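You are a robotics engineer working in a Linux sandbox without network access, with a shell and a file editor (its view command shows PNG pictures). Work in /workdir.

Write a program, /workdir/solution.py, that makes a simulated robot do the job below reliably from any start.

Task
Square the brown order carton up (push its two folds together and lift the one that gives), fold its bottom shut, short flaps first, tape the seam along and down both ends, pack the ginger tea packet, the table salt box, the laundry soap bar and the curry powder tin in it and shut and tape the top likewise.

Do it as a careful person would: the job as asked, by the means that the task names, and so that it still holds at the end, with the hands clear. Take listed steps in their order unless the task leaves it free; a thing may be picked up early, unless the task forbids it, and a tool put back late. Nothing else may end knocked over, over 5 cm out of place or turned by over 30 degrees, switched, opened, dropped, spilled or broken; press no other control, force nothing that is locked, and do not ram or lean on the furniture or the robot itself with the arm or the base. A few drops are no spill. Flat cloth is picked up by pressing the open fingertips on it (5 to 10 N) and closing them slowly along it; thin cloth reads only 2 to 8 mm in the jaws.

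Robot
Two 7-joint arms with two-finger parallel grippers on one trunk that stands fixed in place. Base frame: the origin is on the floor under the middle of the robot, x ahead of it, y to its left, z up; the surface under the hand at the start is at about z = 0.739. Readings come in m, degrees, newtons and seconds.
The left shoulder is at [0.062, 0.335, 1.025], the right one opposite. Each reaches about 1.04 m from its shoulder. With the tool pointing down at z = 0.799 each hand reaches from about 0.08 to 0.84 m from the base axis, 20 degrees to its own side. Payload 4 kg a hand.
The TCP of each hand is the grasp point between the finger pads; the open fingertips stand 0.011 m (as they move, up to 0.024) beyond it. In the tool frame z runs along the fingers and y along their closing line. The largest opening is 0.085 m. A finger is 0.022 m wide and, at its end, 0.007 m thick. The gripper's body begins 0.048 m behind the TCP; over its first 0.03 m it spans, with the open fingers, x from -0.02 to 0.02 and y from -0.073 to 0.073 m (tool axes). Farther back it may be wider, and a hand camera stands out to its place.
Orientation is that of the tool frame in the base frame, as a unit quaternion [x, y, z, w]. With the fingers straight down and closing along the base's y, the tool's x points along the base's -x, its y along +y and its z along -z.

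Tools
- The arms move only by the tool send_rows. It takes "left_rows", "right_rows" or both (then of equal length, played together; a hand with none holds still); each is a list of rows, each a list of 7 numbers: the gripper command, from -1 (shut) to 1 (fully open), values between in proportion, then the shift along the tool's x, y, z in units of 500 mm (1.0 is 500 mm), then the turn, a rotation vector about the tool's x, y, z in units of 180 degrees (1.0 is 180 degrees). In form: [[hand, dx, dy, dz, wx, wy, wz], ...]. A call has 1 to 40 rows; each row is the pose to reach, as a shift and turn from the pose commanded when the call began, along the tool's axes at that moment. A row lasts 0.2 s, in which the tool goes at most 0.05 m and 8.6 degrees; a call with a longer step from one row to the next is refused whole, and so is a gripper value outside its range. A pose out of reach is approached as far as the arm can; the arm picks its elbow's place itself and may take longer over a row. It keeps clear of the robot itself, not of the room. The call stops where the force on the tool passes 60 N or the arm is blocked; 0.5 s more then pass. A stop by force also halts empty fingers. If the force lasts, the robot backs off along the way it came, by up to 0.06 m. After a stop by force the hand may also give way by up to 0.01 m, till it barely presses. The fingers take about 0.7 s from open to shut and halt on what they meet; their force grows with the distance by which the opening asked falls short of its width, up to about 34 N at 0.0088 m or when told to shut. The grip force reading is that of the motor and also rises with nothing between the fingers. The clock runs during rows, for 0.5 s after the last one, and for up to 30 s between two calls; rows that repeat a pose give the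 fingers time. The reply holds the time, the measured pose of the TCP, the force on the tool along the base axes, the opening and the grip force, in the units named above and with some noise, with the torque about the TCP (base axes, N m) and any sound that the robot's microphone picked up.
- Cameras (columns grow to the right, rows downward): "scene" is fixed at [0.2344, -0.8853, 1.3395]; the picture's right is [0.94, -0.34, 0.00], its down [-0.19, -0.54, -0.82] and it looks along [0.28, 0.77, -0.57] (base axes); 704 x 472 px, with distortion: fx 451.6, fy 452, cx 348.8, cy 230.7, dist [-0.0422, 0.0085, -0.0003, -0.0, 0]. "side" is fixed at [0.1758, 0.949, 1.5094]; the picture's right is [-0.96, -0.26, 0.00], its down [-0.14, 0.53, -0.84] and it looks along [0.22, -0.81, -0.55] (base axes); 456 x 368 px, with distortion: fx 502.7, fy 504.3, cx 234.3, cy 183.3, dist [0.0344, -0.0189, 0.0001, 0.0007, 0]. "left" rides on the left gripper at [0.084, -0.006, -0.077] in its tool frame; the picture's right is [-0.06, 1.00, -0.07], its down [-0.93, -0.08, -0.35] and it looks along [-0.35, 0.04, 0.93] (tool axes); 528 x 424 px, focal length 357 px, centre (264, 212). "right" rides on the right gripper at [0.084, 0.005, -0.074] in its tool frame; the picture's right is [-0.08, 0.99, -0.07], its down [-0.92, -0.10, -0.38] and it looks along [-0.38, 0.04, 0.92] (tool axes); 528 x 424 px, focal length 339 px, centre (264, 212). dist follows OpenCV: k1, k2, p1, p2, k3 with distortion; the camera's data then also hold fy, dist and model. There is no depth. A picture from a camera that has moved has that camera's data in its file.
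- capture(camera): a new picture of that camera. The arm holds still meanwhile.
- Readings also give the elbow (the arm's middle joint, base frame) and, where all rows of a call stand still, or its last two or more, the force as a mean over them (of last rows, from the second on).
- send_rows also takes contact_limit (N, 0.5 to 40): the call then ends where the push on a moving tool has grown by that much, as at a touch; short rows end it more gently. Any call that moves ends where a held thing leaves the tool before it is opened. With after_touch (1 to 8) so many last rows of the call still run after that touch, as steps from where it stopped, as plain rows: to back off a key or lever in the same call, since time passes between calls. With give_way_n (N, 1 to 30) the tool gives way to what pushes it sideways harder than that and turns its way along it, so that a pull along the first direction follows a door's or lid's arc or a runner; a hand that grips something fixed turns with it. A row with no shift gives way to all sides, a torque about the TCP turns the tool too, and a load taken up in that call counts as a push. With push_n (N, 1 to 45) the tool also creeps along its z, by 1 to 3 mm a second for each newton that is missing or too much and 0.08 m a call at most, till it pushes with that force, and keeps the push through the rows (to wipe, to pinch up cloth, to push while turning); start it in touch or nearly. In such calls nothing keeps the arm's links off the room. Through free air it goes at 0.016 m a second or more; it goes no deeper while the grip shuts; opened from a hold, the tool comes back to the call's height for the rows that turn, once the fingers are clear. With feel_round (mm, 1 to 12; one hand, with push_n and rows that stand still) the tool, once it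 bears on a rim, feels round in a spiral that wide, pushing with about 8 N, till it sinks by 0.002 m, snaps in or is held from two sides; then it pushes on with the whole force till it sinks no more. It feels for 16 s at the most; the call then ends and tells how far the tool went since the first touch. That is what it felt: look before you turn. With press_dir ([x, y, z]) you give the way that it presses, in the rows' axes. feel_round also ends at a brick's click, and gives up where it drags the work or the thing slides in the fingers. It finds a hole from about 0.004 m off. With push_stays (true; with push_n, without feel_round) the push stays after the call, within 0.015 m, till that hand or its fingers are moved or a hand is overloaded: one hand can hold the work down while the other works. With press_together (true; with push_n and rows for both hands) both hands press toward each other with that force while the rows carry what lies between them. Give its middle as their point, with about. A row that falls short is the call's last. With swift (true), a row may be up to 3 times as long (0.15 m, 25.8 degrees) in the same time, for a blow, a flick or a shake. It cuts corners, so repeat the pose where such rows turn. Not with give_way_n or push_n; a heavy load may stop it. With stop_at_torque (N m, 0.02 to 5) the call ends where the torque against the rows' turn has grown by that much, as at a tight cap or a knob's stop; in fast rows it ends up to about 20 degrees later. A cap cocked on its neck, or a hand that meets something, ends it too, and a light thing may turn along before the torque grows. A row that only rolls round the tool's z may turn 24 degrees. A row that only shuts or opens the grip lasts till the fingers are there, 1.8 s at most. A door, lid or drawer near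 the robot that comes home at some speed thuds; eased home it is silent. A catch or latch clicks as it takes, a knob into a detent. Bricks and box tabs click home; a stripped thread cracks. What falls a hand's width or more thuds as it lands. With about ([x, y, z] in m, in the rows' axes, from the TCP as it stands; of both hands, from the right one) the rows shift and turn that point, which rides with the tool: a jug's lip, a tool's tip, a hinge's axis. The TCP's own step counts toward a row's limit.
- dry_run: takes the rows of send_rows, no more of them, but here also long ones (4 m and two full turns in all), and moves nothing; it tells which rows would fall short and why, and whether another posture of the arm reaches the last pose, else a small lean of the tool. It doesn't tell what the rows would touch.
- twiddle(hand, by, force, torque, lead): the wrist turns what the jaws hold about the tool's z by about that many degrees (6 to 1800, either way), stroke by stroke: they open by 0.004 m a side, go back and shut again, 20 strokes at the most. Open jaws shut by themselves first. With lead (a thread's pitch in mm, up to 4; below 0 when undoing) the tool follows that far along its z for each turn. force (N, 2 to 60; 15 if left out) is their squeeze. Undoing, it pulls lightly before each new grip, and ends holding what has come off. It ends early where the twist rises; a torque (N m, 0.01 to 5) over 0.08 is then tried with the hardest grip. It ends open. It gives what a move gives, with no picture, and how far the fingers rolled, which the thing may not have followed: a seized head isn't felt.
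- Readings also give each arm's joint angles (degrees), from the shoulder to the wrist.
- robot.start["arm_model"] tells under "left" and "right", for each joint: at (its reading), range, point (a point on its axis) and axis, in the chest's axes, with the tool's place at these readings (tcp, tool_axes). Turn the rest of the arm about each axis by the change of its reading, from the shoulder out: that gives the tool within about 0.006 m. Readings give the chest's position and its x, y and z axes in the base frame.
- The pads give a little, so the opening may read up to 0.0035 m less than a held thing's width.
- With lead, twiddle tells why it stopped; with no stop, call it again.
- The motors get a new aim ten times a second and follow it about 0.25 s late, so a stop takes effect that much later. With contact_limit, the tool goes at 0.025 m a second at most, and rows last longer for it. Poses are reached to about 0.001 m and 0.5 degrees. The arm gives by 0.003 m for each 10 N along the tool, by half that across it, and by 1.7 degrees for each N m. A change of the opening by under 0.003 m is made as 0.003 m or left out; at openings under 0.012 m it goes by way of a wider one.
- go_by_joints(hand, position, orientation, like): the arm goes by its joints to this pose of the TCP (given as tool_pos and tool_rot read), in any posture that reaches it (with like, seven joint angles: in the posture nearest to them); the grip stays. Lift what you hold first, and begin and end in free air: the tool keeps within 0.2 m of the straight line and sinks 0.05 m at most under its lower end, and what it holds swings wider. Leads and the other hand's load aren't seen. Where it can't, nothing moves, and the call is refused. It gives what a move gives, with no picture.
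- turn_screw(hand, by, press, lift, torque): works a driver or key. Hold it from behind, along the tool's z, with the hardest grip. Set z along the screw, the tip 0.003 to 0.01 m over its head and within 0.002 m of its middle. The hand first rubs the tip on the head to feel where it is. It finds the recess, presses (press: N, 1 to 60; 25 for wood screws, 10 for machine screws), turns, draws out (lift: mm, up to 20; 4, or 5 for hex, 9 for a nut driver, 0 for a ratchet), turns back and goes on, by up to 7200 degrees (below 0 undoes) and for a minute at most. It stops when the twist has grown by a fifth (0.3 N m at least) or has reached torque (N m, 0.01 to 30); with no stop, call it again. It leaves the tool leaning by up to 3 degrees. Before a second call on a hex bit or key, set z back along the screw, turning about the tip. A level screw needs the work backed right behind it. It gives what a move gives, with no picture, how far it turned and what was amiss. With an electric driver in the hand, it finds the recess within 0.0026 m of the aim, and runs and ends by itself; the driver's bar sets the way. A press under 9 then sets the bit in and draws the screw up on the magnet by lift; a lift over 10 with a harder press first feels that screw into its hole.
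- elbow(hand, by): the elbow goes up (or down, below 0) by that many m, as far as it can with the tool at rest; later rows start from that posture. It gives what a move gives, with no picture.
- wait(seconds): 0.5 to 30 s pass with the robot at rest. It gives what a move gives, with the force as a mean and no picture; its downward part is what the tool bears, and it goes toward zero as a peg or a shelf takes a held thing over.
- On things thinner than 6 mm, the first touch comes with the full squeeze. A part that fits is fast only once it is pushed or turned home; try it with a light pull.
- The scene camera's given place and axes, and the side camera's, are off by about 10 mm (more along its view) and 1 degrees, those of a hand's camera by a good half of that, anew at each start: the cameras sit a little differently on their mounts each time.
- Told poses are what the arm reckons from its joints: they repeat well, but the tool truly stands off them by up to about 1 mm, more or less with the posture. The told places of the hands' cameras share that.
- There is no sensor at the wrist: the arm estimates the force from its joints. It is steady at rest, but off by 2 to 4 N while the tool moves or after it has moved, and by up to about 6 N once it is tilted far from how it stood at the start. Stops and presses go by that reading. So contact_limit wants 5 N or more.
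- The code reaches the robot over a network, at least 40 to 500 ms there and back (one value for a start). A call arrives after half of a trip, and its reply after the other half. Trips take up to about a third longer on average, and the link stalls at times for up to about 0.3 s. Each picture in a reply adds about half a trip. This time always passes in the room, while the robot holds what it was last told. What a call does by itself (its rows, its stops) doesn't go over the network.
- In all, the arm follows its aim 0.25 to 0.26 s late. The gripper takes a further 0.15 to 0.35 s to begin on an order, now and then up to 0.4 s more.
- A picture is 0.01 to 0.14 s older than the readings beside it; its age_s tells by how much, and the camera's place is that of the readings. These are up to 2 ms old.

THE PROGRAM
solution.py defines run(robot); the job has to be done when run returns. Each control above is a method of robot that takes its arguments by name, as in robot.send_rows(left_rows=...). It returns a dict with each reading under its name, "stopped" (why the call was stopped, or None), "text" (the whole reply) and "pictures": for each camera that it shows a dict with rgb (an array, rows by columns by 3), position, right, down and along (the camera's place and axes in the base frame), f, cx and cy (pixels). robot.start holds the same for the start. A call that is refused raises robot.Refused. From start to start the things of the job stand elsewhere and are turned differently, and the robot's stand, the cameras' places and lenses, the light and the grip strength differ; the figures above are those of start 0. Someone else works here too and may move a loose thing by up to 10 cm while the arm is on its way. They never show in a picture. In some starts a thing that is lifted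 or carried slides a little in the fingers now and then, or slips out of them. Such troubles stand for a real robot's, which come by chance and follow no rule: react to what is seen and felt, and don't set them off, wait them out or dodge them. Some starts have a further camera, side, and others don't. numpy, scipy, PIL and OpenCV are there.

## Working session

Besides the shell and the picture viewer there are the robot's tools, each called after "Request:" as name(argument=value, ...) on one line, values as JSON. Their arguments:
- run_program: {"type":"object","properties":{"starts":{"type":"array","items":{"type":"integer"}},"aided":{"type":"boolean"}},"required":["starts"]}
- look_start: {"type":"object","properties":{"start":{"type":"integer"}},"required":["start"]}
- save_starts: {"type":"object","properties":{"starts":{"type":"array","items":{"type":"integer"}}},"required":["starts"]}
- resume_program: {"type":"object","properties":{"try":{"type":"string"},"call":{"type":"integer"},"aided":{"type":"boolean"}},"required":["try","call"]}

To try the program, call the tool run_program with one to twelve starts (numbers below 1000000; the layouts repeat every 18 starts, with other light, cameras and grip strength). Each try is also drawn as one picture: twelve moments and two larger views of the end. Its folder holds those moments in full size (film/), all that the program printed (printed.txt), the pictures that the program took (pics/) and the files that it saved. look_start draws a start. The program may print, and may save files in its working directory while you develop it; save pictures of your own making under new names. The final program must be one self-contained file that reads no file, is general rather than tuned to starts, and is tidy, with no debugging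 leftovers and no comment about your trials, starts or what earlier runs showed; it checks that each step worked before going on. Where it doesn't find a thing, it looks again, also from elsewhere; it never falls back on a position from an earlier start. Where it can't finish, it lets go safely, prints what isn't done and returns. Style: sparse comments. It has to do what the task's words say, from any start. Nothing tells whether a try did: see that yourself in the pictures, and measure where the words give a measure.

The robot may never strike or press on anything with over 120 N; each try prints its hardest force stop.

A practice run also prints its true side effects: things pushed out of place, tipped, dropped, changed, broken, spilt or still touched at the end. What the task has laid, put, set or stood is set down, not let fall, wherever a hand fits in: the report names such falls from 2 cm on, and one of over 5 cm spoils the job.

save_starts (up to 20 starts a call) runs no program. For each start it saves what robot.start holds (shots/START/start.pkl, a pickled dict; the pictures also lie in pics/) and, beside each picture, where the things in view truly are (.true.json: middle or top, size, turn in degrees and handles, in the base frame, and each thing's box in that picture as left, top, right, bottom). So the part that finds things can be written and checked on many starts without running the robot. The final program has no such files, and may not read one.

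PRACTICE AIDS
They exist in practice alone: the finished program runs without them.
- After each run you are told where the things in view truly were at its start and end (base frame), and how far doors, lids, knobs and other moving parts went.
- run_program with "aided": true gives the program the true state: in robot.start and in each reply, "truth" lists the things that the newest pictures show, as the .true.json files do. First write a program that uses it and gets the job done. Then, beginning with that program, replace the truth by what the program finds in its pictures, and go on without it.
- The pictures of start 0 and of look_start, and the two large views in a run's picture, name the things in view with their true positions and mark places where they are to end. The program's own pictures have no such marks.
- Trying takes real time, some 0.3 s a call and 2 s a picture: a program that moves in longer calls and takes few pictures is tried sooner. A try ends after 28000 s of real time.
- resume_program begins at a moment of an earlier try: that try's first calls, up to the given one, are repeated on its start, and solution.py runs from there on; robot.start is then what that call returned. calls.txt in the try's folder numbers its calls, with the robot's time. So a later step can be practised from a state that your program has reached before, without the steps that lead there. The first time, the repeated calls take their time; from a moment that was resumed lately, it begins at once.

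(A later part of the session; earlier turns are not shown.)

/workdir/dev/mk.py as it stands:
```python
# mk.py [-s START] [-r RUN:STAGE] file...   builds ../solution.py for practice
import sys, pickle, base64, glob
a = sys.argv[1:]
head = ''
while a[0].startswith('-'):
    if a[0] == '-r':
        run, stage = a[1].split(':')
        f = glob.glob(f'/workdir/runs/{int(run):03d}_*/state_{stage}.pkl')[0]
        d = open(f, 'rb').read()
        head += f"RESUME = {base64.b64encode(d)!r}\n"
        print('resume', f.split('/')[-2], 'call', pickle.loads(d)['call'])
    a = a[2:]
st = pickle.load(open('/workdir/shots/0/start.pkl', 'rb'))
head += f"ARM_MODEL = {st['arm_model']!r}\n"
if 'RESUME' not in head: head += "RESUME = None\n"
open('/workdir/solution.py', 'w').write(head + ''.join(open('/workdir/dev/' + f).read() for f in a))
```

```bash
cd /workdir && cat src/a_geo.py src/b_bot.py
```

```text
"""Erects, tapes, packs and seals the order carton. Lengths are in metres, angles in degrees."""
import contextlib
import itertools
import math
import re

import cv2
import numpy as np
from scipy.optimize import least_squares
from scipy.spatial.transform import Rotation

X, Y, Z = np.eye(3)
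HANDS = ('left', 'right')
OPEN = 0.085
WIDE, SHUT = dict.fromkeys(HANDS, OPEN), dict.fromkeys(HANDS, 0.0)

# Carton, measured from its middle to the middle of the board.
HALF_LENGTH, HALF_WIDTH = 0.107, 0.077
SHORT_HINGE, LONG_HINGE = 0.0468, 0.0507
FLAP, SKIN = 0.075, 0.002
FLAT_MIDDLE, FLAT_TOP = 0.0065, {'left': 0.0097, 'right': 0.0132}

GOODS = {
    'ginger tea packet': (0.095, 0.050, 0.036),
    'table salt box': (0.085, 0.052, 0.040),
    'laundry soap bar': (0.100, 0.046, 0.034),
    'curry powder tin': (0.050, 0.050, 0.042),
}
TIN = 'curry powder tin'
CARTON, GUN, LEAFLET = 'brown order carton', 'red tape gun', 'carton leaflet'

# Tape gun in its own axes: x to the nose, y to the side of the roll, z off the steel plate.
GUN_SIZE = (0.307, 0.125, 0.058)
HANDLE = np.array([-0.044, -0.018, 0.0])
GUN_GRIP = (-0.087, -0.018, 0.0), (0.132, 0.020, 0.030)
ROLL = np.array([0.036, 0.009, 0.0])
HUB, HUB_RADIUS = ROLL + Z * 0.025, 0.037
ROLLER, ROLLER_RADIUS = np.array([0.1415, -0.050, 0.0]), 0.012
GUN_SPHERES = [(0.036, 0.009, 0, 0.056), (0.13, -0.04, 0, 0.03), (0.09, -0.03, 0, 0.035), (-0.135, -0.018, 0, 0.022),
               (-0.09, -0.018, 0, 0.022)]

HANDY = np.array([0.50, -0.14])     # where both hands work best
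WORK_AREA = (0.30, 0.50, 0.4)
OFF_TABLE = {'left': 0.0016, 'right': 0.006}    # of the fingertips, as they push the folds
STANCES = (5, 15, 25, 35, 45), (0, 90, -90)     # leans and rolls of a hand that presses on the flat carton
TRIES = 5
TAB = 0.045                         # tape down each end
# How far the hands aim past a surface; the give of the arms turns that into a push.
DRAG, CLAMP, HOLD_DOWN, WALL_PRESS, TOP_PRESS = 0.006, 0.005, 0.014, 0.009, 0.004
ROLLER_GIVE = 0.0065
BUMP = 10                           # newtons


class Trouble(Exception):
    pass


def require(condition, problem):
    if not condition:
        raise Trouble(problem)


def unit(v):
    v = np.asarray(v, float)
    return v / np.linalg.norm(v)


def cos_sin(deg):
    return math.cos(math.radians(deg)), math.sin(math.radians(deg))


def swung(a, b, deg):
    c, s = cos_sin(deg)
    return a * c + b * s


def turn(axis, deg):
    return cv2.Rodrigues(unit(axis) * math.radians(deg))[0]


def heading(v):
    return math.degrees(math.atan2(v[1], v[0]))


def wrap(deg, period=360):
    return (deg + period / 2) % period - period / 2


def frame(z, x):
    z = unit(z)
    x = unit(x - z * np.dot(x, z))
    return np.column_stack([x, np.cross(z, x), z])


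def angle(a, b):
    return math.degrees(math.acos(np.clip((np.trace(a.T @ b) - 1) / 2, -1, 1)))


def within(a, b, slack):
    return np.linalg.norm(a[0] - b[0]) < slack and angle(a[1], b[1]) < 400 * slack


def blend(a, b, s):
    twist = Rotation.from_matrix(a[1].T @ b[1]).as_rotvec()
    return a[0] + s * (b[0] - a[0]), a[1] @ cv2.Rodrigues(s * twist)[0]


def shifted(pose, by):
    return pose[0] + by, pose[1]


def carried(pose, about, to, R):
    return to + R @ (pose[0] - about), R @ pose[1]


def by_hand(steps):
    steps = steps if isinstance(steps, list) else [steps]
    return {h: [step[h] for step in steps] for h in steps[0]}


def raised(step, by):
    return {h: shifted(pose, Z * by) for h, pose in step.items()}


def only(hand, steps):
    return [{hand: step[hand]} for step in steps]


def other(hand):
    return HANDS[hand == 'left']


def tip_length(gap):
    return float(np.interp(gap, [0, 0.03, 0.05, 0.07, OPEN], [0.024, 0.0232, 0.0212, 0.0168, 0.011]))


def touching(R, point, *normals, gap=0.0, finger=0):
    """Tool pose at which the fingertips (or the one on that side of the tool) touch planes through a point."""
    thick = 0.0035 if finger else gap / 2 + 0.007
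    stand_off = sum(n * (abs(R[:, 0] @ n) * 0.011 + abs(R[:, 1] @ n) * thick) for n in normals)
    return point + stand_off - R @ [0, finger * (gap / 2 + thick), tip_length(gap)], R


def on_flap(R, hinge, out, fold, reach, **fingers):
    """Tool pose that holds an upright flap folded that far, away from the side `out`."""
    normal = swung(out, Z, fold)
    return touching(R, hinge + swung(Z, -out, fold) * reach + normal * SKIN, normal, **fingers)


def twists(name):
    return range(0, 360, 20 if name == TIN else 180)


def gun_grasp(slope):
    """Pose of the tool in the gun's axes, and the gun's spheres in the tool's."""
    R = frame(swung(X, -Z, slope), X)
    return (HANDLE, R), [(*(R.T @ (np.array(p) - HANDLE)), radius) for *p, radius in GUN_SPHERES]


def roller(pose, grasp):
    return pose[0] + pose[1] @ grasp[1].T @ (ROLLER - grasp[0])


class Box:
    def __init__(self, centre, R, size):
        self.centre, self.R, self.half = np.array(centre, float), R, np.array(size) / 2

    def but(self, **changes):
        return Box(**{'centre': self.centre, 'R': self.R, 'size': 2 * self.half, **changes})

    def spine(self):
        return self.centre + np.outer((-1, 0, 1), self.R[:, 0] * (self.half[0] - self.half[1]))

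    def distance(self, points):
        q = np.abs((points - self.centre) @ self.R) - self.half
        return np.linalg.norm(np.maximum(q, 0), axis=-1) + np.minimum(q.max(-1), 0)


class Carton(Box):
    """Axes: along the seam, across it, bottom to top. folds: of the (short, long) flaps at the bottom and the top."""

    def __init__(self, centre, R, corner=90, folds=((0, 0), (0, 0))):
        self.corner, self.folds, self.upper = corner, folds, int(R[2, 2] > 0.5)
        super().__init__(centre, R, 2 * np.abs(self.panels()).max((0, 1)) + 2 * SKIN)

    def but(self, **changes):
        return Carton(**{'centre': self.centre, 'R': self.R, 'corner': self.corner, 'folds': self.folds, **changes})

    def folded(self, *upper):
        return self.but(folds=[upper if end == self.upper else fold for end, fold in enumerate(self.folds)])

    def lean(self):
        """How far the upper long flaps are folded in."""
        return self.folds[self.upper][1]

    def top(self):
        return self.centre + Z * (LONG_HINGE + SKIN)

    def panels(self):
        length, width = X * (HALF_LENGTH - SKIN), swung(-X, Y, self.corner) * (HALF_WIDTH - SKIN)
        quads = []
        for kind, (middle, half, hinge) in enumerate([(length, width, SHORT_HINGE), (width, -length, LONG_HINGE)]):
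            inward = unit(np.cross(Z, half))
            middle = middle - inward * SKIN
            spans = [(-Z * hinge, Z * hinge)]
            spans += [(end * hinge, end * hinge + swung(end, inward, fold[kind]) * FLAP)
                      for end, fold in zip((-Z, Z), self.folds)]
            quads += [[middle + a - half, middle + a + half, middle + b + half, middle + b - half] for a, b in spans]
        return np.concatenate([quads, np.array(quads) * [-1, -1, 1]])


class Arm:
    """Shoulder, elbow and wrist model of one arm, to tell how well it reaches a chain of poses."""
    SWIVELS = np.arange(-40, 91, 10)
    LIMITS = np.array([175, 126, 175, 145, 175, 117, 175.0])

    def __init__(self, hand, start):
        model = start['arm_model'][hand]
        points = np.array(model['point']) + start['chest position']
        self.side = 1 if hand == 'left' else -1
        self.shoulder = np.r_[points[0, :2], points[1, 2]]
        self.upper = np.linalg.norm(points[3] - points[1])
        self.fore = np.linalg.norm(points[5] - points[3])
        self.hand = np.linalg.norm(np.array(model['tcp']) - model['point'][5])

    def orientation(self, q):
        s = self.side
        return (turn(Z, -s * q[0]) @ turn(Y, q[1]) @ turn(Z, s * q[2]) @ turn(Y, q[3])
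                @ turn(Z, s * q[4]) @ turn(Y, q[5]) @ turn(Z, s * q[6] + 180))

    def postures(self, poses):
        """Joint angles, elbow places and degrees of room for each pose and each swivel of the elbow."""
        def euler(M):
            return np.degrees([np.arctan2(M[..., 1, 2], M[..., 0, 2]), np.arccos(np.clip(M[..., 2, 2], -1, 1)),
                               np.arctan2(M[..., 2, 1], -M[..., 2, 0])])

        def units(v):
            return v / np.linalg.norm(v, axis=-1, keepdims=True)

        a, b, s = self.upper, self.fore, self.side
        R = np.array([pose[1] for pose in poses])[:, None]
        wrist = np.array([pose[0] for pose in poses])[:, None] - self.hand * R[..., 2] - self.shoulder
        reach = np.linalg.norm(wrist, axis=-1, keepdims=True)
        n, span = wrist / reach, np.clip(reach, a - b + 0.002, a + b - 0.002)
        along = (a * a - b * b + span ** 2) / (2 * span)
        up = units(Z - n * n[..., 2:])
        swivel = np.radians(self.SWIVELS)[None, :, None]
        elbow = n * along + np.sqrt(a * a - along ** 2) * (np.cos(swivel) * up + np.sin(swivel) * s * np.cross(up, n))
        upper, fore = elbow / a, (n * span - elbow) / b
        axis = units(np.cross(upper, fore))
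        q1, q2, q3 = euler(np.stack([np.cross(axis, upper), axis, upper], -1))
        q5, q6, q7 = euler(np.stack([np.cross(axis, fore), axis, fore], -2) @ (R * [-1, -1, 1]))
        q4 = np.degrees(np.arccos(np.clip((upper * fore).sum(-1), -1, 1)))
        q = np.stack([-s * q1, q2, s * q3, q4, s * q5, q6, s * q7], -1)
        room = np.minimum((self.LIMITS - np.abs(q)).min(-1), (a + b - reach[..., 0]) * 500)
        forward = np.degrees(np.arccos(n[..., 2]) - np.arccos(along[..., 0] / a))
        return q, elbow + self.shoulder, np.minimum(np.minimum(room, q6 - 8), forward + 10)

    def plan(self, poses, now=None):
        """Cost, joint angles and elbow places of the chain of postures that keeps most room."""
        q, elbow, room = self.postures(poses)
        own = (np.maximum(0, 22 - room) ** 2 + 500 * np.maximum(0, 5 - room) + 0.03 * (self.SWIVELS - 20) ** 2
               + 1e5 * np.maximum(0, self.shoulder[2] + 0.02 - elbow[..., 2]) ** 2)
        cost = own[0] + (0 if now is None else 1e5 * (np.abs(q[0] - now).max(1) > 130))
        links = []
        for k in range(1, len(poses)):
            jump = np.abs(q[k][:, None] - q[k - 1][None]).max(2)
            total = cost[None] + 0.01 * jump ** 2 + 1e5 * (jump > 130)
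            links.append(total.argmin(1))
            cost = own[k] + total.min(1)
        chain = [int(cost.argmin())]
        for link in reversed(links):
            chain.insert(0, int(link[chain[0]]))
        pick = np.arange(len(poses)), chain
        return own[pick].max() + 1e5 * (cost.min() - own[pick].sum() >= 1e5), q[pick], elbow[pick]


class Bot:
    """Moves the hands through steps (a pose for each hand named) and keeps them clear of the known things."""
    # Spheres (x, y, z, radius) that cover gripper, camera and wrist in the tool's axes.
    BODY = [(0, 0.048, -0.05, 0.022), (0, -0.048, -0.05, 0.022), (0, 0.048, -0.08, 0.024), (0, -0.048, -0.08, 0.024),
            (0, 0, -0.115, 0.04), (0, 0, -0.17, 0.045), (0, 0, -0.24, 0.05), (0, 0, -0.31, 0.06),
            (0.082, 0, -0.096, 0.027), (0.06, 0, -0.164, 0.038), (-0.038, 0, -0.1, 0.022)]

    def __init__(self, robot):
        self.robot = robot
        self.last = robot.start
        self.arm = {h: Arm(h, robot.start) for h in HANDS}
        self.aim = {h: self.pose(h) for h in HANDS}
        self.jaw = {h: self.gap(h) for h in HANDS}
        self.load = {h: [] for h in HANDS}
        self.things = {'trunk': Box((-0.06, 0, 1.1), np.eye(3), (0.08, 0.08, 0.9))}
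        self.table = 0.74
        self.heard = ''

    def pose(self, h):
        return np.array(self.last[h + '_tool_pos']), Rotation.from_quat(self.last[h + '_tool_rot']).as_matrix()

    def gap(self, h):
        return self.last[h + '_finger_gap']

    def force(self, h):
        return np.array(self.last.get(h + '_mean force') or self.last[h + '_wrist_force'])

    def holds(self, h):
        return self.gap(h) > self.jaw[h] + 0.0005 and self.last[h + '_grip_force'] > 3

    def joints(self, h):
        return np.array(self.last[h + '_joint angles'])

    def spheres(self, h, poses, elbows, gap):
        own = np.array(self.BODY + [(0, s * (gap / 2 + 0.004), z, 0.011) for s in (1, -1)
                                    for z in (-0.02, tip_length(gap) - 0.011)] + self.load[h])
        hand = np.array([p + own[:, :3] @ R.T for p, R in poses])
        wrist, shoulder = hand[:, 7], self.arm[h].shoulder
        links = [wrist + s * (elbows - wrist) for s in (0.25, 0.5, 0.75, 1)]
        links += [elbows + s * (shoulder - elbows) for s in (0.25, 0.5, 0.75, 1)]
        links += [links[-1] - Z * 0.1, links[-1] - Z * 0.2]
        return np.concatenate([hand, np.stack(links, 1)], 1), np.r_[own[:, 3], [0.055] * len(links)]

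    def rate(self, steps, jaw=None, skip=(), margin=0.02, onward=False):
        """How awkward these poses are for the joints, and how near they come to things and to each other."""
        cost, bodies, gaps, tracks = 0.0, [], [], by_hand(steps)
        for h, poses in tracks.items():
            resting = all(pose is self.aim[h] for pose in poses)
            poses = poses[:1] if resting else poses
            strain, _, elbows = self.arm[h].plan(poses, self.joints(h) if onward else None)
            points, radii = self.spheres(h, poses, elbows, (jaw or {}).get(h, self.jaw[h]))
            bodies.append((points, radii))
            if not resting:
                cost += strain
                gaps += [(box.distance(points) - radii).min(1) for name, box in self.things.items() if name not in skip]
                gaps.append((points[..., 2] - radii).min(1) - self.table + margin)
        if len(bodies) == 2:
            (a, ra), (b, rb) = bodies
            gaps.append((np.linalg.norm(a[:, :, None] - b[:, None], axis=3) - ra[:, None] - rb).min((1, 2)))
        return cost + sum(500 * (np.maximum(0, 1 - gap / margin) ** 2 + np.maximum(0, gap / -0.002) ** 2).sum() for gap in gaps)

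    def best(self, motion, *options, jaw=None, skip=(CARTON,)):
        """The least awkward motion (a list of phases, each a list of steps) among all combinations of the options."""
        return min((motion(*choice) for choice in itertools.product(*options)),
                   key=lambda phases: self.rate(sum(phases, []), jaw, skip))

    def each(self, motion, *options, **rating):
        """The same for two hands that keep apart anyway, each choosing for itself."""
        left, right = (self.best(motion, [h], *options, **rating) for h in HANDS)
        return [[{**a, **b} for a, b in zip(*phase)] for phase in zip(left, right)]

    def row(self, h, p, R):
        p0, R0 = self.aim[h]
        turned = Rotation.from_matrix(R0.T @ R).as_rotvec() / math.pi
        return [float(v) for v in (np.clip(2 * self.jaw[h] / OPEN - 1, -1, 1), *(R0.T @ (p - p0) / 0.5), *turned)]

    def send(self, fine, **options):
        """Plays one row for each step. Returns why the rows ended early, or None."""
        rows = {h + '_rows': [self.row(h, *pose) for pose in poses] for h, poses in by_hand(fine).items()}
        self.last = self.robot.send_rows(**rows, **options)
        self.heard += self.last.get('heard') or ''
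        why = self.last['stopped']
        self.aim.update({h: self.pose(h) for h in HANDS} if why else fine[-1])
        for h in fine[-1]:
            if not within(self.pose(h), self.aim[h], 0.02 + 0.001 * np.linalg.norm(self.force(h))):
                why = f'the {h} hand fell short'
                self.aim.update({h: self.pose(h) for h in fine[-1]})
        for h in HANDS:
            if self.load[h] and not self.holds(h):
                self.load[h] = []
                raise Trouble(f'the {h} hand lost what it held')
        return why

    def path(self, steps, pace, deg):
        now, fine = dict(self.aim), []
        for to in steps if isinstance(steps, list) else [steps]:
            n = math.ceil(max(max(np.linalg.norm(to[h][0] - now[h][0]) / pace, angle(now[h][1], to[h][1]) / deg, 1)
                              for h in to))
            fine += [{h: blend(now[h], to[h], (i + 1) / n) for h in to} for i in range(n)]
            now = to
        return fine

    def attempt(self, steps, pace=0.03, deg=8.0, hold=0, jaw=None, **options):
        """Returns why the hands did not get through the steps, or None."""
        fine, before = self.path(steps, pace, deg), dict(self.aim)
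        fine += fine[-1:] * hold
        self.jaw.update({h: jaw[h] for h in fine[0] if h in (jaw or {})})
        while fine:
            why = self.send(fine[:40], **options)
            parted = re.search(r'row (\d+) \(\w+ hand\): the held thing left', why or '')
            if parted:
                # Empty fingers that come off the card count as having lost it.
                fine = self.path([{**before, **step} for step in fine[int(parted[1]) - 1:]], pace, deg)
            elif why:
                return why
            else:
                fine = fine[40:]
        return None

    def move(self, steps, **how):
        why = self.attempt(steps, **how)
        if why:
            raise Trouble(why)

    def insist(self, h, step):
        """Moves on past the step by as much as the arm gives under its load."""
        self.move({h: shifted(step[h], self.aim[h][0] - self.pose(h)[0])}, hold=3)

    def grip(self, **jaws):
        self.attempt({h: self.aim[h] for h in jaws}, hold=1, jaw=jaws)

    def route(self, h, poses, height, inward):
        """Waypoints to the first of these poses, turning the tool the way round that its joints allow."""
        arm, home = self.arm[h], np.array([0.42, self.arm[h].side * 0.3, 0])
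        ends = []
        for p, R in (self.aim[h], poses[0]):
            via = p + inward * (home - p)
            ends.append((np.r_[via[:2], max(p[2], height)], R))
        q0 = arm.plan([self.aim[h], ends[0]], self.joints(h))[1][-1]
        q1 = arm.plan([ends[1]] + poses)[1][0]
        n = math.ceil(np.abs(q1 - q0).max() / 30 + 1e-6)
        middle = [(ends[0][0] + s * (ends[1][0] - ends[0][0]), arm.orientation(q0 + s * (q1 - q0)))
                  for s in np.arange(1, n) / n]
        return [ends[0]] + middle + [ends[1], poses[0]]

    def travel(self, steps, jaw=None, skip=()):
        """Takes the hands through free air to the first step, in postures that suit the later ones."""
        todo = by_hand(steps)
        while todo:
            ways = []
            for (h, poses), rise, inward in itertools.product(todo.items(), (0, 0.06, 0.12, 0.2, 0.3, 0.4), (0, 0.35, 0.8)):
                low = min(self.aim[h][0][2], poses[0][0][2])
                way = [{h: pose} for pose in self.route(h, poses, low + rise, inward)]
                fine = [{**self.aim, **step} for step in self.path(way, 0.03, 15)]
                ways.append((self.rate(fine, jaw, skip, 0.03, onward=True) + 8 * len(fine), h, way))
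            _, h, way = min(ways, key=lambda w: w[0])
            poses = todo.pop(h)
            if self.attempt(way, pace=0.048, deg=8.4, jaw=jaw) or self.joints(h)[5] < 0:
                self.untwist(h, poses)
            self.settle(h, poses[0])

    def settle(self, h, goal):
        """After a stop, or with a load, the hand stands a little off its aim."""
        if not within(self.pose(h), goal, 0.0015):
            self.aim[h] = self.pose(h)
            self.move({h: goal})

    def untwist(self, h, poses):
        p, R = poses[0]
        try:
            self.last = self.robot.go_by_joints(hand=h, position=(p + Z * 0.05).tolist(),
                                                orientation=Rotation.from_matrix(R).as_quat().tolist(),
                                                like=self.arm[h].plan(poses)[1][0].tolist())
        except self.robot.Refused as refusal:
            raise Trouble(f'the {h} hand cannot get there: {refusal}') from None
        self.aim[h] = self.pose(h)
        self.move({h: poses[0]})
```

```bash
cd /workdir && cat src/c_eyes.py
```

```text
TEA, SALT, SOAP = list(GOODS)[:3]
# log(red / green), log(green / blue) and their spreads
COLOURS = {CARTON: (0.23, 0.32, 0.09, 0.12), TEA: (0.53, 0.70, 0.10, 0.25), SALT: (0.02, 0.03, 0.08, 0.10),
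           SOAP: (0.10, 0.75, 0.09, 0.18), GUN: (0.80, 0.10, 0.17, 0.14)}
PAPER = (0.05, 0.1)
HINT, MATCH = 0.3, 0.5
VIEW_DISTANCE = {CARTON: 0.44, GUN: 0.38, LEAFLET: 0.5}
LOOKOUTS = [('left', 0.45, 0.15), ('right', 0.5, -0.35), ('left', 0.7, 0.2), ('right', 0.75, -0.25),
            ('right', 0.6, -0.65), ('left', 0.35, 0.4)]


def cuboid(centre, size):
    return np.array(centre) + np.array(list(itertools.product((-0.5, 0.5), repeat=3))) * size


def parts(name, thing):
    """The convex pieces of a thing that show its colour, each as corner points in the base frame."""
    if name == CARTON:
        quads = thing.panels()
        normals = np.cross(quads[:, 1] - quads[:, 0], quads[:, 2] - quads[:, 1])[:, None]
        normals *= SKIN / np.linalg.norm(normals, axis=2, keepdims=True)
        local = np.concatenate([quads + normals, quads - normals], 1)
    elif name == GUN:
        local = [cuboid(*GUN_GRIP), np.array([HUB + swung(X, Y, deg) * HUB_RADIUS for deg in range(0, 360, 10)])]
    else:
        local = [cuboid((0, 0, 0), 2 * thing.half)]
    return [thing.centre + points @ thing.R.T for points in local]


def likeliest(found):
    return max(found, key=lambda pair: pair[0])


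def fill(mask, outlines, value):
    for points in outlines:
        cv2.fillConvexPoly(mask, cv2.convexHull(np.clip(points * 16, -1e6, 1e6).round().astype(np.int32)), value, shift=4)
    return mask


class Shot:
    """A picture of a hand camera, sorted by colour. `fix` corrects the camera's place and axes, `tint` its colours."""

    def __init__(self, picture, fix, tint):
        self.rgb, self.fix = picture['rgb'].astype(np.float32), fix
        self.place = np.array(picture['position'])
        self.axes = np.column_stack([picture[k] for k in ('right', 'down', 'along')])
        self.focal, self.middle = picture['f'], np.array([picture['cx'], picture['cy']]) - 0.5
        tone = np.log(cv2.GaussianBlur(self.rgb, (0, 0), 0.8) + 8)
        self.light, self.hue = tone.mean(2), -np.diff(tone, axis=2) - tint
        bluish = (self.hue[..., 0] < -0.1) & (self.hue.sum(2) < -0.15)
        bluish |= bluish.mean() < 0.02
        table = (*np.minimum(np.median(self.hue[bluish], 0), (-0.17, 0.07)), 0.09, 0.11)
        label = np.argmin([(((self.hue - c[:2]) / c[2:]) ** 2).sum(2) for c in (*COLOURS.values(), table)], 0)
        label[self.light < 3.2] = -1
        masks = self.masks = {name: label == k for k, name in enumerate((*COLOURS, 'table'))}
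        white = np.maximum(3.7, self.light - np.linalg.norm(self.hue - PAPER, axis=2))
        masks[LEAFLET] = white > cv2.blur(white, (121, 121)) + 0.05
        masks[TIN] = ~(masks[GUN] | masks[TEA] | masks[SOAP])
        brighter = self.light - np.median(self.light[bluish])
        masks[CARTON] |= masks[TEA] | masks[SALT] & (brighter < 0) & (self.hue.sum(2) > 0.15)   # tape, and shade
        masks[SALT] &= brighter > 0.2

    def mask(self, name):
        size = 3 if name in (CARTON, LEAFLET) else 7
        mask = cv2.morphologyEx(np.uint8(self.masks[name]), cv2.MORPH_CLOSE, np.ones((size, size)))
        if name == LEAFLET:
            cv2.drawContours(mask, cv2.findContours(mask, cv2.RETR_EXTERNAL, cv2.CHAIN_APPROX_SIMPLE)[0], -1, 1, -1)
        return np.float32(mask) * 2 - 1

    def tint(self):
        """How far the brown card in the picture is off its colour."""
        off, tint = self.hue[self.light > 4.3] - COLOURS[CARTON][:2], np.zeros(2)
        for window in (0.17, 0.1, 0.06):
            card = off[np.abs(off - tint).max(1) < window]
            if len(card) > 0.03 * self.light.size:
                tint = np.median(card, 0)
        return tint

    def erase(self, name, pieces):
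        covered = fill(np.zeros(self.light.shape, np.uint8), map(self.pixels, pieces), 1)
        self.masks[name] &= cv2.dilate(covered, np.ones((5, 5))) == 0

    def pixels(self, points, fix=None):
        fix = self.fix if fix is None else fix
        local = ((points - self.place) @ self.axes - fix[:3]) @ cv2.Rodrigues(fix[3:])[0]
        return self.middle + self.focal * local[..., :2] / np.maximum(local[..., 2:], 0.01)

    def cast(self, points, height):
        eye = self.place + self.axes @ self.fix[:3]
        return eye + (points - eye) * (height - eye[2]) / (points[..., 2:] - eye[2])

    def at(self, image, pixels):
        return cv2.remap(image, pixels.astype(np.float32), None, cv2.INTER_LINEAR)

    def plan(self, image, centre, reach, cell):
        """The image laid out on a level grid round that point, and the grid."""
        span = np.arange(-round(reach / cell), round(reach / cell) + 1) * cell
        grid = centre + span[:, None, None] * X + span[None, :, None] * Y
        return self.at(image, self.pixels(grid)), grid

    def match(self, name, thing, reach, yaws):
        """Score (1 is a full match) and pose of the best overlap of the thing's outline with its colour."""
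        if name == TIN and thing.R[2, 2] > 0.5:
            return self.match_lid(thing, reach)
        size = np.linalg.norm(thing.half) * 1.5 + 0.02
        cell = size / 50
        seen, grid = self.plan(self.mask(name), thing.centre, reach + size, cell)
        far = np.linalg.norm(grid - thing.centre, axis=2) > reach
        found = []
        for yaw in yaws:
            turned = thing.but(R=turn(Z, yaw) @ thing.R)
            outlines = [(self.cast(p, thing.centre[2]) - thing.centre)[:, 1::-1] / cell + 50 for p in parts(name, turned)]
            inside = fill(np.zeros((101, 101), np.float32), outlines, 1)
            rim = cv2.dilate(inside, np.ones((11, 11))) - inside
            score = cv2.filter2D(seen, -1, 0.65 * inside / inside.sum() - 0.35 * rim / rim.sum()) - 9 * far
            found.append((score.max(), turned.but(centre=grid.reshape(-1, 3)[score.argmax()])))
        return likeliest(found)

    def match_lid(self, tin, reach):
        """The tin is known by the rings on its lid."""
        top = tin.centre + Z * tin.half[2]
        light, grid = self.plan(self.light, top, reach, 0.001)
        coloured = 1 - self.plan(np.float32(self.masks[TIN]), top, reach, 0.001)[0]
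        dx, dy = np.gradient(light)
        slope = (dx + 1j * dy) ** 2 / (dx * dx + dy * dy + 0.03 ** 2)
        span = np.arange(-28, 29)
        spoke = span[:, None] + 1j * span
        rings = np.exp(2j * np.angle(spoke)) * (np.abs(np.abs(spoke) - 20) < 6.5)
        score = (cv2.filter2D(slope.real, -1, rings.real) + cv2.filter2D(slope.imag, -1, rings.imag)) / np.abs(rings).sum()
        score = 2 * score - 2 * cv2.blur(coloured, (35, 35))
        return score.max(), tin.but(centre=grid.reshape(-1, 3)[score.argmax()] - Z * tin.half[2])

    def edges(self, name, thing, window, fix):
        """Points on the thing's outline (as blends of two corners), their normals, where the picture has the edge,
        and how many such points there ought to be."""
        outlines = [self.pixels(p, fix) for p in parts(name, thing)]
        corners = np.concatenate(outlines)
        samples, first = [], 0
        for points in outlines:
            hull = cv2.convexHull(points.astype(np.float32), returnPoints=False)[:, 0] + first
            first += len(points)
            for i, j in zip(hull, np.roll(hull, -1)):
                n = min(int(np.linalg.norm(corners[j] - corners[i]) / 4), 150)
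                samples += [(i, j, (k + 0.5) / n) for k in range(n)]
        i, j, s = (np.array(column) for column in zip(*samples))
        run = corners[j] - corners[i]
        at = corners[i] + run * s[:, None]
        normal = run[:, ::-1] * [1, -1] / np.linalg.norm(run, axis=1, keepdims=True)
        free = fill(np.ones(self.light.shape, np.float32), outlines, 0)
        outer = (self.at(free, at[:, None] + normal[:, None] * [[2], [5]]) > 0.99).all(1)
        plain = np.float32(self.masks['table'] | self.masks[name])
        hidden = (self.at(plain, at[:, None] + normal[:, None] * [[-5], [5]]) < 0.5).all(1)
        offsets = np.arange(-window - 4, window + 5)
        colour = self.at(self.mask(name), at[:, None] + normal[:, None] * offsets[:, None])
        drop = cv2.filter2D(colour, -1, np.array([[1.0] * 4 + [0] + [-1] * 4]) / 8)[:, 4:-4]
        best = (drop - 0.01 * np.abs(offsets[4:-4])).argmax(1)
        at = at + normal * (best - window)[:, None]
        across = self.at(self.rgb, at[:, None] + normal[:, None] * np.arange(-3, 4)[:, None])
        step = across[:, :1] - across[:, -1:]
        share = np.clip(((across - across[:, -1:]) * step).sum(2) / ((step ** 2).sum(2) + 1), 0, 1)
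        at += normal * (share.sum(1, keepdims=True) - 3.5)
        keep = outer & (drop.max(1) > 0.75)
        return i[keep], j[keep], s[keep, None], normal[keep], at[keep], (outer * (1 - 0.7 * hidden)).sum()


class Eyes:
    def __init__(self, bot):
        self.bot, self.things = bot, bot.things
        self.fix = {h: np.zeros(6) for h in HANDS}
        self.tint = {h: np.zeros(2) for h in HANDS}
        self.top = np.zeros((0, 2), np.float32)
        self.overview, self.otherwise, self.mount = [], [], {}
        for h in HANDS:
            (p, R), shot = bot.pose(h), Shot(bot.robot.start['pictures'][h], self.fix[h], self.tint[h])
            self.mount[h] = R.T @ (shot.place - p), R.T @ shot.axes

    def shoot(self, h, balance=False):
        picture = self.bot.robot.capture(camera=h)['pictures'][h]
        if balance:
            self.tint[h] = Shot(picture, self.fix[h], 0).tint()
        return Shot(picture, self.fix[h], self.tint[h])

    def viewpoint(self, h, target, distance, slant, veer, roll):
        away = swung(X, Y, heading(target - self.bot.arm[h].shoulder) - veer * self.bot.arm[h].side)
        along = swung(-Z, away, slant)
        place, axes = self.mount[h]
        R = turn(along, roll) @ frame(along, np.cross(away, Z)) @ turn(X, -3) @ axes.T
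        return target - along * distance - R @ place, R

    def view(self, h, target, distance, slants=(0, 12, 25, 40), rolls=(-60, 0, 60)):
        bot, veers = self.bot, (20, 45) if min(slants) else (0, 30)

        def awkward(option):
            pose = self.viewpoint(h, target, distance, *option)
            return bot.rate({**bot.aim, h: pose}, margin=0.06) + 0.2 * angle(pose[1], bot.aim[h][1]) + 3 * option[0]

        pose = self.viewpoint(h, target, distance, *min(itertools.product(slants, veers, rolls), key=awkward))
        bot.travel({h: pose}, WIDE)

    def park(self, *hands):
        poses = {h: self.viewpoint(h, np.array([0.58, 0.17 if h == 'left' else -0.47, 0.74]), 0.6, -4, 0, 0) for h in hands}
        self.bot.travel({h: pose for h, pose in poses.items() if not within(pose, self.bot.aim[h], 0.01)}, WIDE)

    def fit(self, name, thing, shots, calibrate=False):
        """Moves the thing's outline onto the edges in the pictures. Returns the share that fits, and the thing."""
        spread = np.array([0.03, 0.03, 15, 10, 10, 10] + ([0.005] * 3 + [0.01] * 3) * 2 * calibrate)

        def model(x):
            moved = {'centre': thing.centre + [x[0], x[1], 0], 'R': turn(Z, x[2]) @ thing.R}
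            if name == CARTON and thing.corner > 20:
                moved['corner'] = thing.corner + x[3]
                moved['folds'] = [np.add(fold, x[4:6] * (fold[1] < 80 and end * thing.R[2, 2] > 0.5))
                                  for end, fold in zip((-1, 1), thing.folds)]
            return thing.but(**moved)

        def fixes(x):
            return [shot.fix + (x[6:12] if shot.fix is self.fix['left'] else x[12:]) if calibrate else shot.fix
                    for shot in shots]

        def misfit(x):
            corners = np.concatenate(parts(name, model(x)))
            gaps = []
            for shot, fix, (i, j, s, normal, at, _) in zip(shots, fixes(x), edges):
                uv = shot.pixels(corners, fix)
                gaps.append(((uv[i] + (uv[j] - uv[i]) * s - at) * normal).sum(1))
            return np.concatenate(gaps)

        x = np.zeros(len(spread))
        for window in (16, 8, 4, 3):
            edges = [shot.edges(name, model(x), window, fix) for shot, fix in zip(shots, fixes(x))]
            for _ in range(3):
                weight = 0.5 / np.hypot(1, misfit(x) * 4 / window)
                x = least_squares(lambda y: np.r_[misfit(y * spread) * weight, y], x / spread, max_nfev=3).x * spread
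        share = (np.abs(misfit(x)) < 2).sum() / max(20, sum(e[-1] for e in edges))
        if calibrate and share > MATCH:
            self.fix['left'] += x[6:12]
            self.fix['right'] += x[12:]
        fitted = model(x)
        # Flaps that are nearly down hardly show in the outline.
        return share, fitted.folded(90, 90) if name == CARTON and fitted.lean() > 68 else fitted

    def shapes(self, name):
        """The ways in which a thing can lie on the table."""
        table = self.bot.table
        if name == CARTON:
            return [self.things.get(CARTON) or Carton(Z * (table + FLAT_MIDDLE), frame(X, Y), 2), *self.otherwise]
        if name == LEAFLET:
            return [Box(Z * (table + 0.132), frame(swung(Z, X, 29.5), X), (0.002, 0.42, 0.303))]
        a, b, c = GOODS.get(name, GUN_SIZE)
        sizes = [(a, b, c), (a, c, b), (b, c, a)][:1 if name in (GUN, TIN) else 3]
        return [Box(Z * (table + size[2] / 2), np.eye(3), size) for size in sizes]

    def seek(self, name, shape, shots, near=None):
        """Score and rough pose of the best match in these pictures, near a place or anywhere."""
        yaws = {CARTON: range(-48, 49, 8), LEAFLET: range(-32, 33, 8), GUN: range(0, 360, 8)}.get(name, range(0, 180, 12))
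        found = []
        for shot in shots:
            middle = shot.cast(shot.place + shot.axes[:, 2], shape.centre[2]) if near is None else near
            thing = shape.but(centre=np.r_[middle[:2], shape.centre[2]])
            thing = shot.match(name, thing, 0.45 if near is None else 0.14, yaws)[1]
            for _ in range(2):
                score, thing = shot.match(name, thing, 0.05, range(-6, 7, 2))
            found.append((score, thing))
        return likeliest(found)

    def hide_others(self, name, shots):
        for shot, big in itertools.product(shots, (CARTON, GUN, LEAFLET)):
            if big in self.things and name not in (big, CARTON):
                thing = self.things[big]
                roll = [thing.centre + cuboid(ROLL, (0.11, 0.11, 0.06)) @ thing.R.T]
                shot.erase(name, roll if big == GUN else parts(big, thing))

    def locate(self, name, shapes, shots, near):
        found = [self.seek(name, shape, shots, near) for shape in shapes]
        return likeliest(self.fit(name, thing, shots) if score > HINT and name != TIN else (score, thing)
                         for score, thing in found)

    def hints(self, name, shots):
        self.hide_others(name, shots)
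        for _ in range(3):
            score, thing = self.seek(name, self.shapes(name)[0], shots)
            if score < HINT:
                return
            if self.to_edge([thing.centre])[0] > 0:
                yield thing
            for shot in shots:
                shot.erase(name, parts(name, thing))

    def leads(self, name):
        """Guesses at the thing's pose: where it was, then what is seen from other places over the table."""
        if name in self.things:
            yield self.things[name]
        elif name == LEAFLET:
            yield self.shapes(name)[0].but(centre=self.things[CARTON].centre + [0.33, 0, 0.13])
        else:
            yield from self.hints(name, self.overview)
        for h, x, y in LOOKOUTS:
            self.park(other(h))
            self.view(h, np.array([x, y, self.bot.table]), 0.58)
            self.chart([self.shoot(h)])
            yield from self.hints(name, self.overview)

    def find(self, name, hands=HANDS):
        """Looks at a thing from near by, and follows it if it is not where it was."""
        slants = (35, 45) if name == LEAFLET else (25, 35) if len(hands) == 2 else (0, 12, 25, 40)
        for lead in self.leads(name):
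            for _ in range(3):
                for h in hands:
                    self.view(h, lead.centre, VIEW_DISTANCE.get(name, 0.25), slants)
                shots = [self.shoot(h) for h in hands]
                self.hide_others(name, shots)
                score, thing = self.locate(name, self.shapes(name), shots, lead.centre)
                settled = np.linalg.norm((thing.centre - lead.centre)[:2]) < 0.04
                if score > MATCH and settled:
                    self.things[name], self.otherwise = thing, self.otherwise * (name != CARTON)
                    return thing
                if score < HINT or settled:
                    break
                lead = thing
        raise Trouble(f'the {name} is not to be seen')

    def confirm(self, name, hands):
        """Checks, from where the hands are now, that nobody has moved the thing since it was found."""
        known, shots = self.things[name], [self.shoot(h) for h in hands]
        score, thing = self.seek(name, known, shots, known.centre) if name == TIN else self.fit(name, known, shots)
        require(score > HINT and np.linalg.norm(thing.centre - known.centre) < 0.008, f'the {name} has moved')

    def to_edge(self, points):
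        return np.array([cv2.pointPolygonTest(self.top, (float(p[0]), float(p[1])), True) for p in points])

    def chart(self, shots):
        """Adds what these pictures show to the outline of the table top."""
        self.overview, seen = shots, 0
        for shot in shots:
            mask, grid = shot.plan(np.float32(shot.masks['table']), np.array([0.6, -0.15, self.bot.table]), 0.8, 0.005)
            seen = np.maximum(seen, mask)
        seen = cv2.morphologyEx(np.uint8(cv2.blur(seen, (3, 3)) > 0.5), cv2.MORPH_OPEN, np.ones((7, 7)))
        require(seen.any(), 'the table is not to be seen')
        top = max(cv2.findContours(seen, cv2.RETR_EXTERNAL, cv2.CHAIN_APPROX_SIMPLE)[0], key=cv2.contourArea)[:, 0]
        self.top = cv2.convexHull(np.r_[self.top, np.float32(grid[top[:, 1], top[:, 0], :2])])[:, 0]

    def look_round(self):
        self.park(*HANDS)
        self.chart([self.shoot(h, balance=CARTON not in self.things) for h in HANDS])

    def calibrate(self):
        """Views of the flat carton from far and near, turned two ways, tell how the cameras sit on the hands."""
        flat, shots = self.things[CARTON], []
        for h in HANDS:
            self.park(other(h))
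            corner = flat.centre + flat.R @ [0.13 * self.bot.arm[h].side, 0, -0.07]
            for roll, (target, distance) in itertools.product((-70, 70), ((flat.centre, 0.44), (corner, 0.21))):
                self.view(h, target, distance, rolls=(roll,))
                shots.append(self.shoot(h, balance=distance > 0.4))
        share, _ = self.fit(CARTON, self.seek(CARTON, flat, shots[::2], flat.centre)[1], shots, calibrate=True)
        require(share > MATCH, 'the views of the carton do not agree')
```

```bash
cd /workdir && cat dev/hook.py && cat dev/x_p.py && cat mk.py && cat l.sh && ls runs | tail -8
```

```text
import pickle, base64, sys, traceback, time
np.set_printoptions(precision=3, suppress=True, linewidth=200)


def truth(rep):
    t = rep.get('truth')
    if t is None:
        return {}
    if isinstance(t, dict):
        t = t.get('things', t)
    if isinstance(t, dict):
        out = {}
        for v in t.values():
            for a in (v['things'] if isinstance(v, dict) else v):
                out[a['name']] = a
        return out
    return {a['name']: a for a in t}


def carton_truth(T):
    k = 'brown order carton '
    if any(k + n + ' wall' not in T for n in ('right', 'back', 'left')):
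        print('   no carton truth', [n[len(k):] for n in T if n.startswith(k)])
        return None
    FR, BR, BL = (np.array(T[k + n + ' wall']['pivot']) for n in ('right', 'back', 'left'))
    R = frame(-unit(T[k + 'back wall']['axis']), BL - BR)
    c = (np.array(T[k + 'right wall']['centre']) + T[k + 'left wall']['centre']) / 2
    return Carton(c, R, T[k + 'right wall']['now'])


def brief(T):
    s = ''
    for n, t in T.items():
        if n.startswith('brown') and 'now' in t:
            short = ''.join(w[0] for w in n.split()[3:])
            s += f"{short}:{t['now']:.0f} " * (abs(t['now']) > 2.5 and short not in ('bw', 'lw'))
    if CARTON in T: s += f"{T[CARTON]['centre']} y{T[CARTON]['yaw']} t{T[CARTON]['tilt']}"
    return s


BOT = []


class Spy:
    def __init__(self, robot, calls=0):
        self.robot, self.calls, self.start, self.Refused = robot, calls, robot.start, robot.Refused
        self.first, self.T = truth(robot.start), {}

    def __getattr__(self, name):
        def call(**k):
            r = getattr(self.robot, name)(**k)
            self.calls += 1
            self.first = {**truth(r), **self.first}
            st = traceback.extract_stack()[:-1]
            f = [f for f in st if f.name in Job.__dict__][-1:] or st[-1:]
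            where = f"{f[0].name}:{SOURCE[f[0].lineno - 1].strip()[:34]}"
            if any(f.name == 'travel' for f in st): where = f[0].name + ':travel'
            if name == 'capture':
                T = self.T = truth(r)
                pickle.dump((k['camera'], T, r.get('pictures', {}).get(k['camera'])), open(f'shot_{self.calls:03d}.pkl', 'wb')) if k['camera'] in HANDS else 0
                if k['camera'] not in HANDS: print(self.calls, 'shot', brief(T))
            else:
                s = ''
                for h in HANDS:
                    if h + '_rows' in k or k.get('hand') == h:
                        F = r.get(h + '_mean force') or r[h + '_wrist_force']
                        s += f" |{h[0]} F{np.round(F).astype(int)} gap{r[h + '_finger_gap'] * 1000:.0f} g{r[h + '_grip_force']:.0f}"
                        if BOT and h + '_rows' in k and 'travel' not in where:
                            p0, R0 = BOT[0].aim[h]
                            d = (np.array(r[h + '_tool_pos']) - p0 - R0 @ np.array(k[h + '_rows'][-1][1:4]) * 0.5) * 1000
                            if np.abs(d).max() > 1.4: s += f' d{np.round(d).astype(int)}'
                        if 'travel' in where or r['stopped']: s += f" q{np.round(r[h + '_joint angles']).astype(int)}"
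                print(self.calls, f"{r['t']:.0f}s", where, name * (name != 'send_rows'), s, r['stopped'] or '', r.get('heard') or '')
                if WATCH and f[0].name in WATCH and name == 'send_rows' and 'travel' not in where and 'find' not in where:
                    self.capture(camera=WATCH[0])
            return r
        return call


class Keep(pickle.Pickler):
    def persistent_id(self, o):
        if isinstance(o, Spy): return 'robot'
        if isinstance(o, type) and globals().get(o.__name__) is o: return o.__name__


def run(robot):
    import io
    spy = Spy(robot)
    sys.__stdout__ = sys.stdout
    OUT = sys.stdout = io.StringIO()
    first = 0
    if RESUME:
        u = pickle.Unpickler(io.BytesIO(base64.b64decode(RESUME)))
        u.persistent_load = lambda k: spy if k == 'robot' else globals()[k]
        spy.calls, first, job = u.load()
    else:
        job = Job(spy)
    BOT.append(job.bot)
    for i, (name, action, done) in list(enumerate(job.steps()))[first:LAST + 1] + [(min(LAST + 1, 12), ('end', 0, lambda: 1))]:
        job.eyes.overview = []
        with open(f'state_{i}_{spy.calls}.pkl', 'wb') as f:
            Keep(f).dump((spy.calls, i, job))
        print('=====', i, name, 'call', spy.calls, 'cpu', round(time.process_time()))
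        try:
            job.achieve(action, done)
        except Exception:
            print('FAILED', traceback.format_exc()[-700:])
            break
    spy.capture(camera='scene')
    sys.stdout = sys.__stdout__
    print('reached', i, name, 'setbacks', OUT.getvalue().count('Setback'))
    open('log.txt', 'w').write(OUT.getvalue())
    pickle.dump((spy.first, job.eyes.top), open('first.pkl', 'wb'))


def why(self, steps, jaw, skip, margin=0.02, onward=False):
    out, bodies = [], []
    for h, poses in by_hand(steps).items():
        resting = all(pose is self.aim[h] for pose in poses)
        poses = poses[:1] if resting else poses
        strain, q, elbows = self.arm[h].plan(poses, self.joints(h) if onward else None)
        points, radii = self.spheres(h, poses, elbows, (jaw or {}).get(h, self.jaw[h]))
        bodies.append((points, radii))
        if resting: continue
        room = Arm.LIMITS - np.abs(q); k, j = np.unravel_index(room.argmin(), room.shape)
        if strain > 150: out.append(f'{h[0]}S{strain:.0f}q{j + 1}={q[k, j]:.0f}@{k}/{len(q)}')
        for n, box in self.things.items():
            g = box.distance(points) - radii; k, j = np.unravel_index(g.argmin(), g.shape)
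            if n not in skip and g.min() < 0.008: out.append(f'{h[0]}{j}-{n.split()[1]}{g.min() * 1000:.0f}@{k}/{len(g)}')
    if len(bodies) == 2:
        (a, ra), (b, rb) = bodies
        g = np.linalg.norm(a[:, :, None] - b[:, None], axis=3) - ra[:, None] - rb; k, i, j = np.unravel_index(g.argmin(), g.shape)
        if g.min() < 0.008: out.append(f'l{i}-r{j}:{g.min() * 1000:.0f}@{k}/{len(g)}')
    return ','.join(out)


_best = Bot.best
def best(self, motion, *options, jaw=None, skip=(CARTON,)):
    r = sorted((round(self.rate(sum(motion(*c), []), jaw, skip)), i, c) for i, c in enumerate(itertools.product(*options)))
    print('   best', motion.__qualname__.split('.')[1], motion.__name__, [(a, tuple(round(float(x)) if not isinstance(x, str) else x for x in c)) for a, _, c in r[:1]], why(self, sum(motion(*r[0][2]), []), jaw, skip))
    return motion(*r[0][2])
Bot.best = best

_attempt = Bot.attempt
def attempt(self, steps, **k):
    if k.get('pace') == 0.048:
        fr = sys._getframe(1).f_locals
        c = min(w[0] for w in fr['ways'])
        w = why(self, [{**self.aim, **s} for s in self.path(steps, 0.03, 15)], fr['jaw'], fr['skip'], onward=True)
        if w: print('   !! way', sys._getframe(2).f_code.co_name, round(c), w)
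    return _attempt(self, steps, **k)
Bot.attempt = attempt

_room = Job.choose_station
def choose_station(self):
    _room(self)
    print('   station', self.station, round(heading(self.seam)) % 360, self.slope, 'flat', self.things[CARTON].centre, 'in the way', len(self.in_the_way()))
Job.choose_station = choose_station
_feel = Job.feel
def feel(self, *a):
    r = _feel(self, *a)
    print('   felt', round(r * 1000, 1), 'table', round(self.bot.table + r, 4), 'true', self.bot.robot.first.get(TIN, {}).get('foot_top_z'))
    return r
Job.feel = feel


def versus(name, thing, T):
    if name not in T: return f'{name[:10]} at {thing.centre} y{heading(thing.R[:, 0]):.0f}'
    t = T[name]
    c = thing.centre
    if name == CARTON: c = c - thing.R @ swung(-X, Y, thing.corner) * HALF_WIDTH
    s = f"{name[:10]} err {((c - t['centre']) * 1000).round(1)} dy{wrap(heading(thing.R[:, 0]) - t['yaw'], 90):.1f}"
    if name == CARTON: s += f' corner {thing.corner:.1f} folds {np.round(thing.folds).ravel()} | {brief(T)}'
    return s


_find, _fit, _seek, _confirm = Eyes.find, Eyes.fit, Eyes.seek, Eyes.confirm
LOG = []
def find(self, name, *a, **k):
    LOG.clear()
    old = self.things.get(name)
    try:
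        return _find(self, name, *a, **k)
    finally:
        t = self.things.get(name)
        print('   find', self.bot.robot.calls, ' '.join(LOG), t and versus(name, t, self.bot.robot.T), old and f'moved {((t.centre - old.centre) * 1000).round()[:2]} {angle(t.R, old.R):.0f}')
def confirm(self, name, *a):
    LOG.clear()
    try:
        return _confirm(self, name, *a)
    finally:
        print('   confirm', self.bot.robot.calls, name[:10], ' '.join(LOG))
def fit(self, name, thing, shots, **k):
    r = _fit(self, name, thing, shots, **k)
    LOG.append(f'f{r[0] * 100:.0f}' + f'/{np.linalg.norm(r[1].centre - thing.centre) * 1000:.0f}' * (sys._getframe(1).f_code.co_name == 'confirm'))
    if k: print('   calibrated', round(r[0], 2), *[(f[:3] * 1000).round(1).tolist() + np.degrees(f[3:]).round(2).tolist() for f in self.fix.values()], versus(name, r[1], self.bot.robot.T)[10:45], 'tint', np.round([*self.tint.values()], 2).ravel())
    return r
def seek(self, *a, **k):
    r = _seek(self, *a, **k)
    LOG.append(f's{r[0] * 100:.0f}')
    return r
Eyes.find, Eyes.fit, Eyes.seek, Eyes.confirm = find, fit, seek, confirm

def run(robot):
    bot = Bot(robot); bot.jaw['right'] = 0
    p0 = bot.aim['right']; out = []
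    for cam in ('right', 'scene'): T = truth(robot.capture(camera=cam))
    print(T.get(GUN), roller(p0, gun_grasp(80)[0]))
    for up in (2, 4, 6, 8, 10, 13, 16, 20, 25, 30, 35, 25, 15, 10, 6, 3, 0, -3, -6, -9):
        bot.heard = ''
        bot.move({'right': shifted(p0, Z * up / 1000)}, pace=0.004, deg=3, hold=2)
        out.append(f"{up} {bot.heard}")
    print(' | '.join(out))
#!/usr/bin/env python3
# mk.py [-r RUN[:START]:STAGE] [-l LAST] [-w cam,stage,...] [-v] [-f] [extra files]   (-v real vision, -f final)
import sys, base64, glob
a = sys.argv[1:]
resume, last, watch, eyes, final, out = None, 99, [], 'src/c_eyes.py', False, 'solution.py'
while a and a[0].startswith('-'):
    k = a.pop(0)
    if k == '-r':
        run, stage = a.pop(0).split(':')
        f = glob.glob(f'/workdir/runs/{int(run):03d}_*/**/state_{stage}_*.pkl', recursive=True)[0]
        resume = base64.b64encode(open(f, 'rb').read())
        print('resume', f)
    if k == '-l': last = int(a.pop(0))
    if k == '-w': watch = a.pop(0).split(',')
    if k == '-s': eyes = 'dev/stub.py'
    if k == '-f': final, eyes = True, 'src/c_eyes.py'
    if k == '-o': out = a.pop(0)
s = ''.join(open('/workdir/' + f).read() for f in ['src/a_geo.py', 'src/b_bot.py', eyes, 'src/d_job.py'])
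if not final:
    src = s.split('\n')
    s += f'\nRESUME = {resume!r}\nLAST = {last}\nWATCH = {watch!r}\nSOURCE = {src!r} + [""] * 999\n' + open('/workdir/dev/hook.py').read()
    s += ''.join(open('/workdir/' + f).read() for f in a)
open('/workdir/' + out, 'w').write(s)
#!/bin/bash
# l.sh run from to : log lines between two calls
d=$(ls -d runs/*$1* | tail -1); awk -v a=$2 -v b=$3 '/^[0-9]+ /{n=$1} n>=a && n<=b' $d/log.txt | sed 's/bot.move(//; s/, pace.*  |l/ |l/; s/, pace.*  |r/ |r/; s/the force on the tool changed by as much as was asked.*got/CONTACT/; s/  */ /g; s/brown orde//; s/\[ /[/g; s/; the commanded pose.*one//' | cut -c1-${W:-200}
048_start198
049_start198
050_start198
051_start198
052_start199
052_start200
052_start201
053_start199
```

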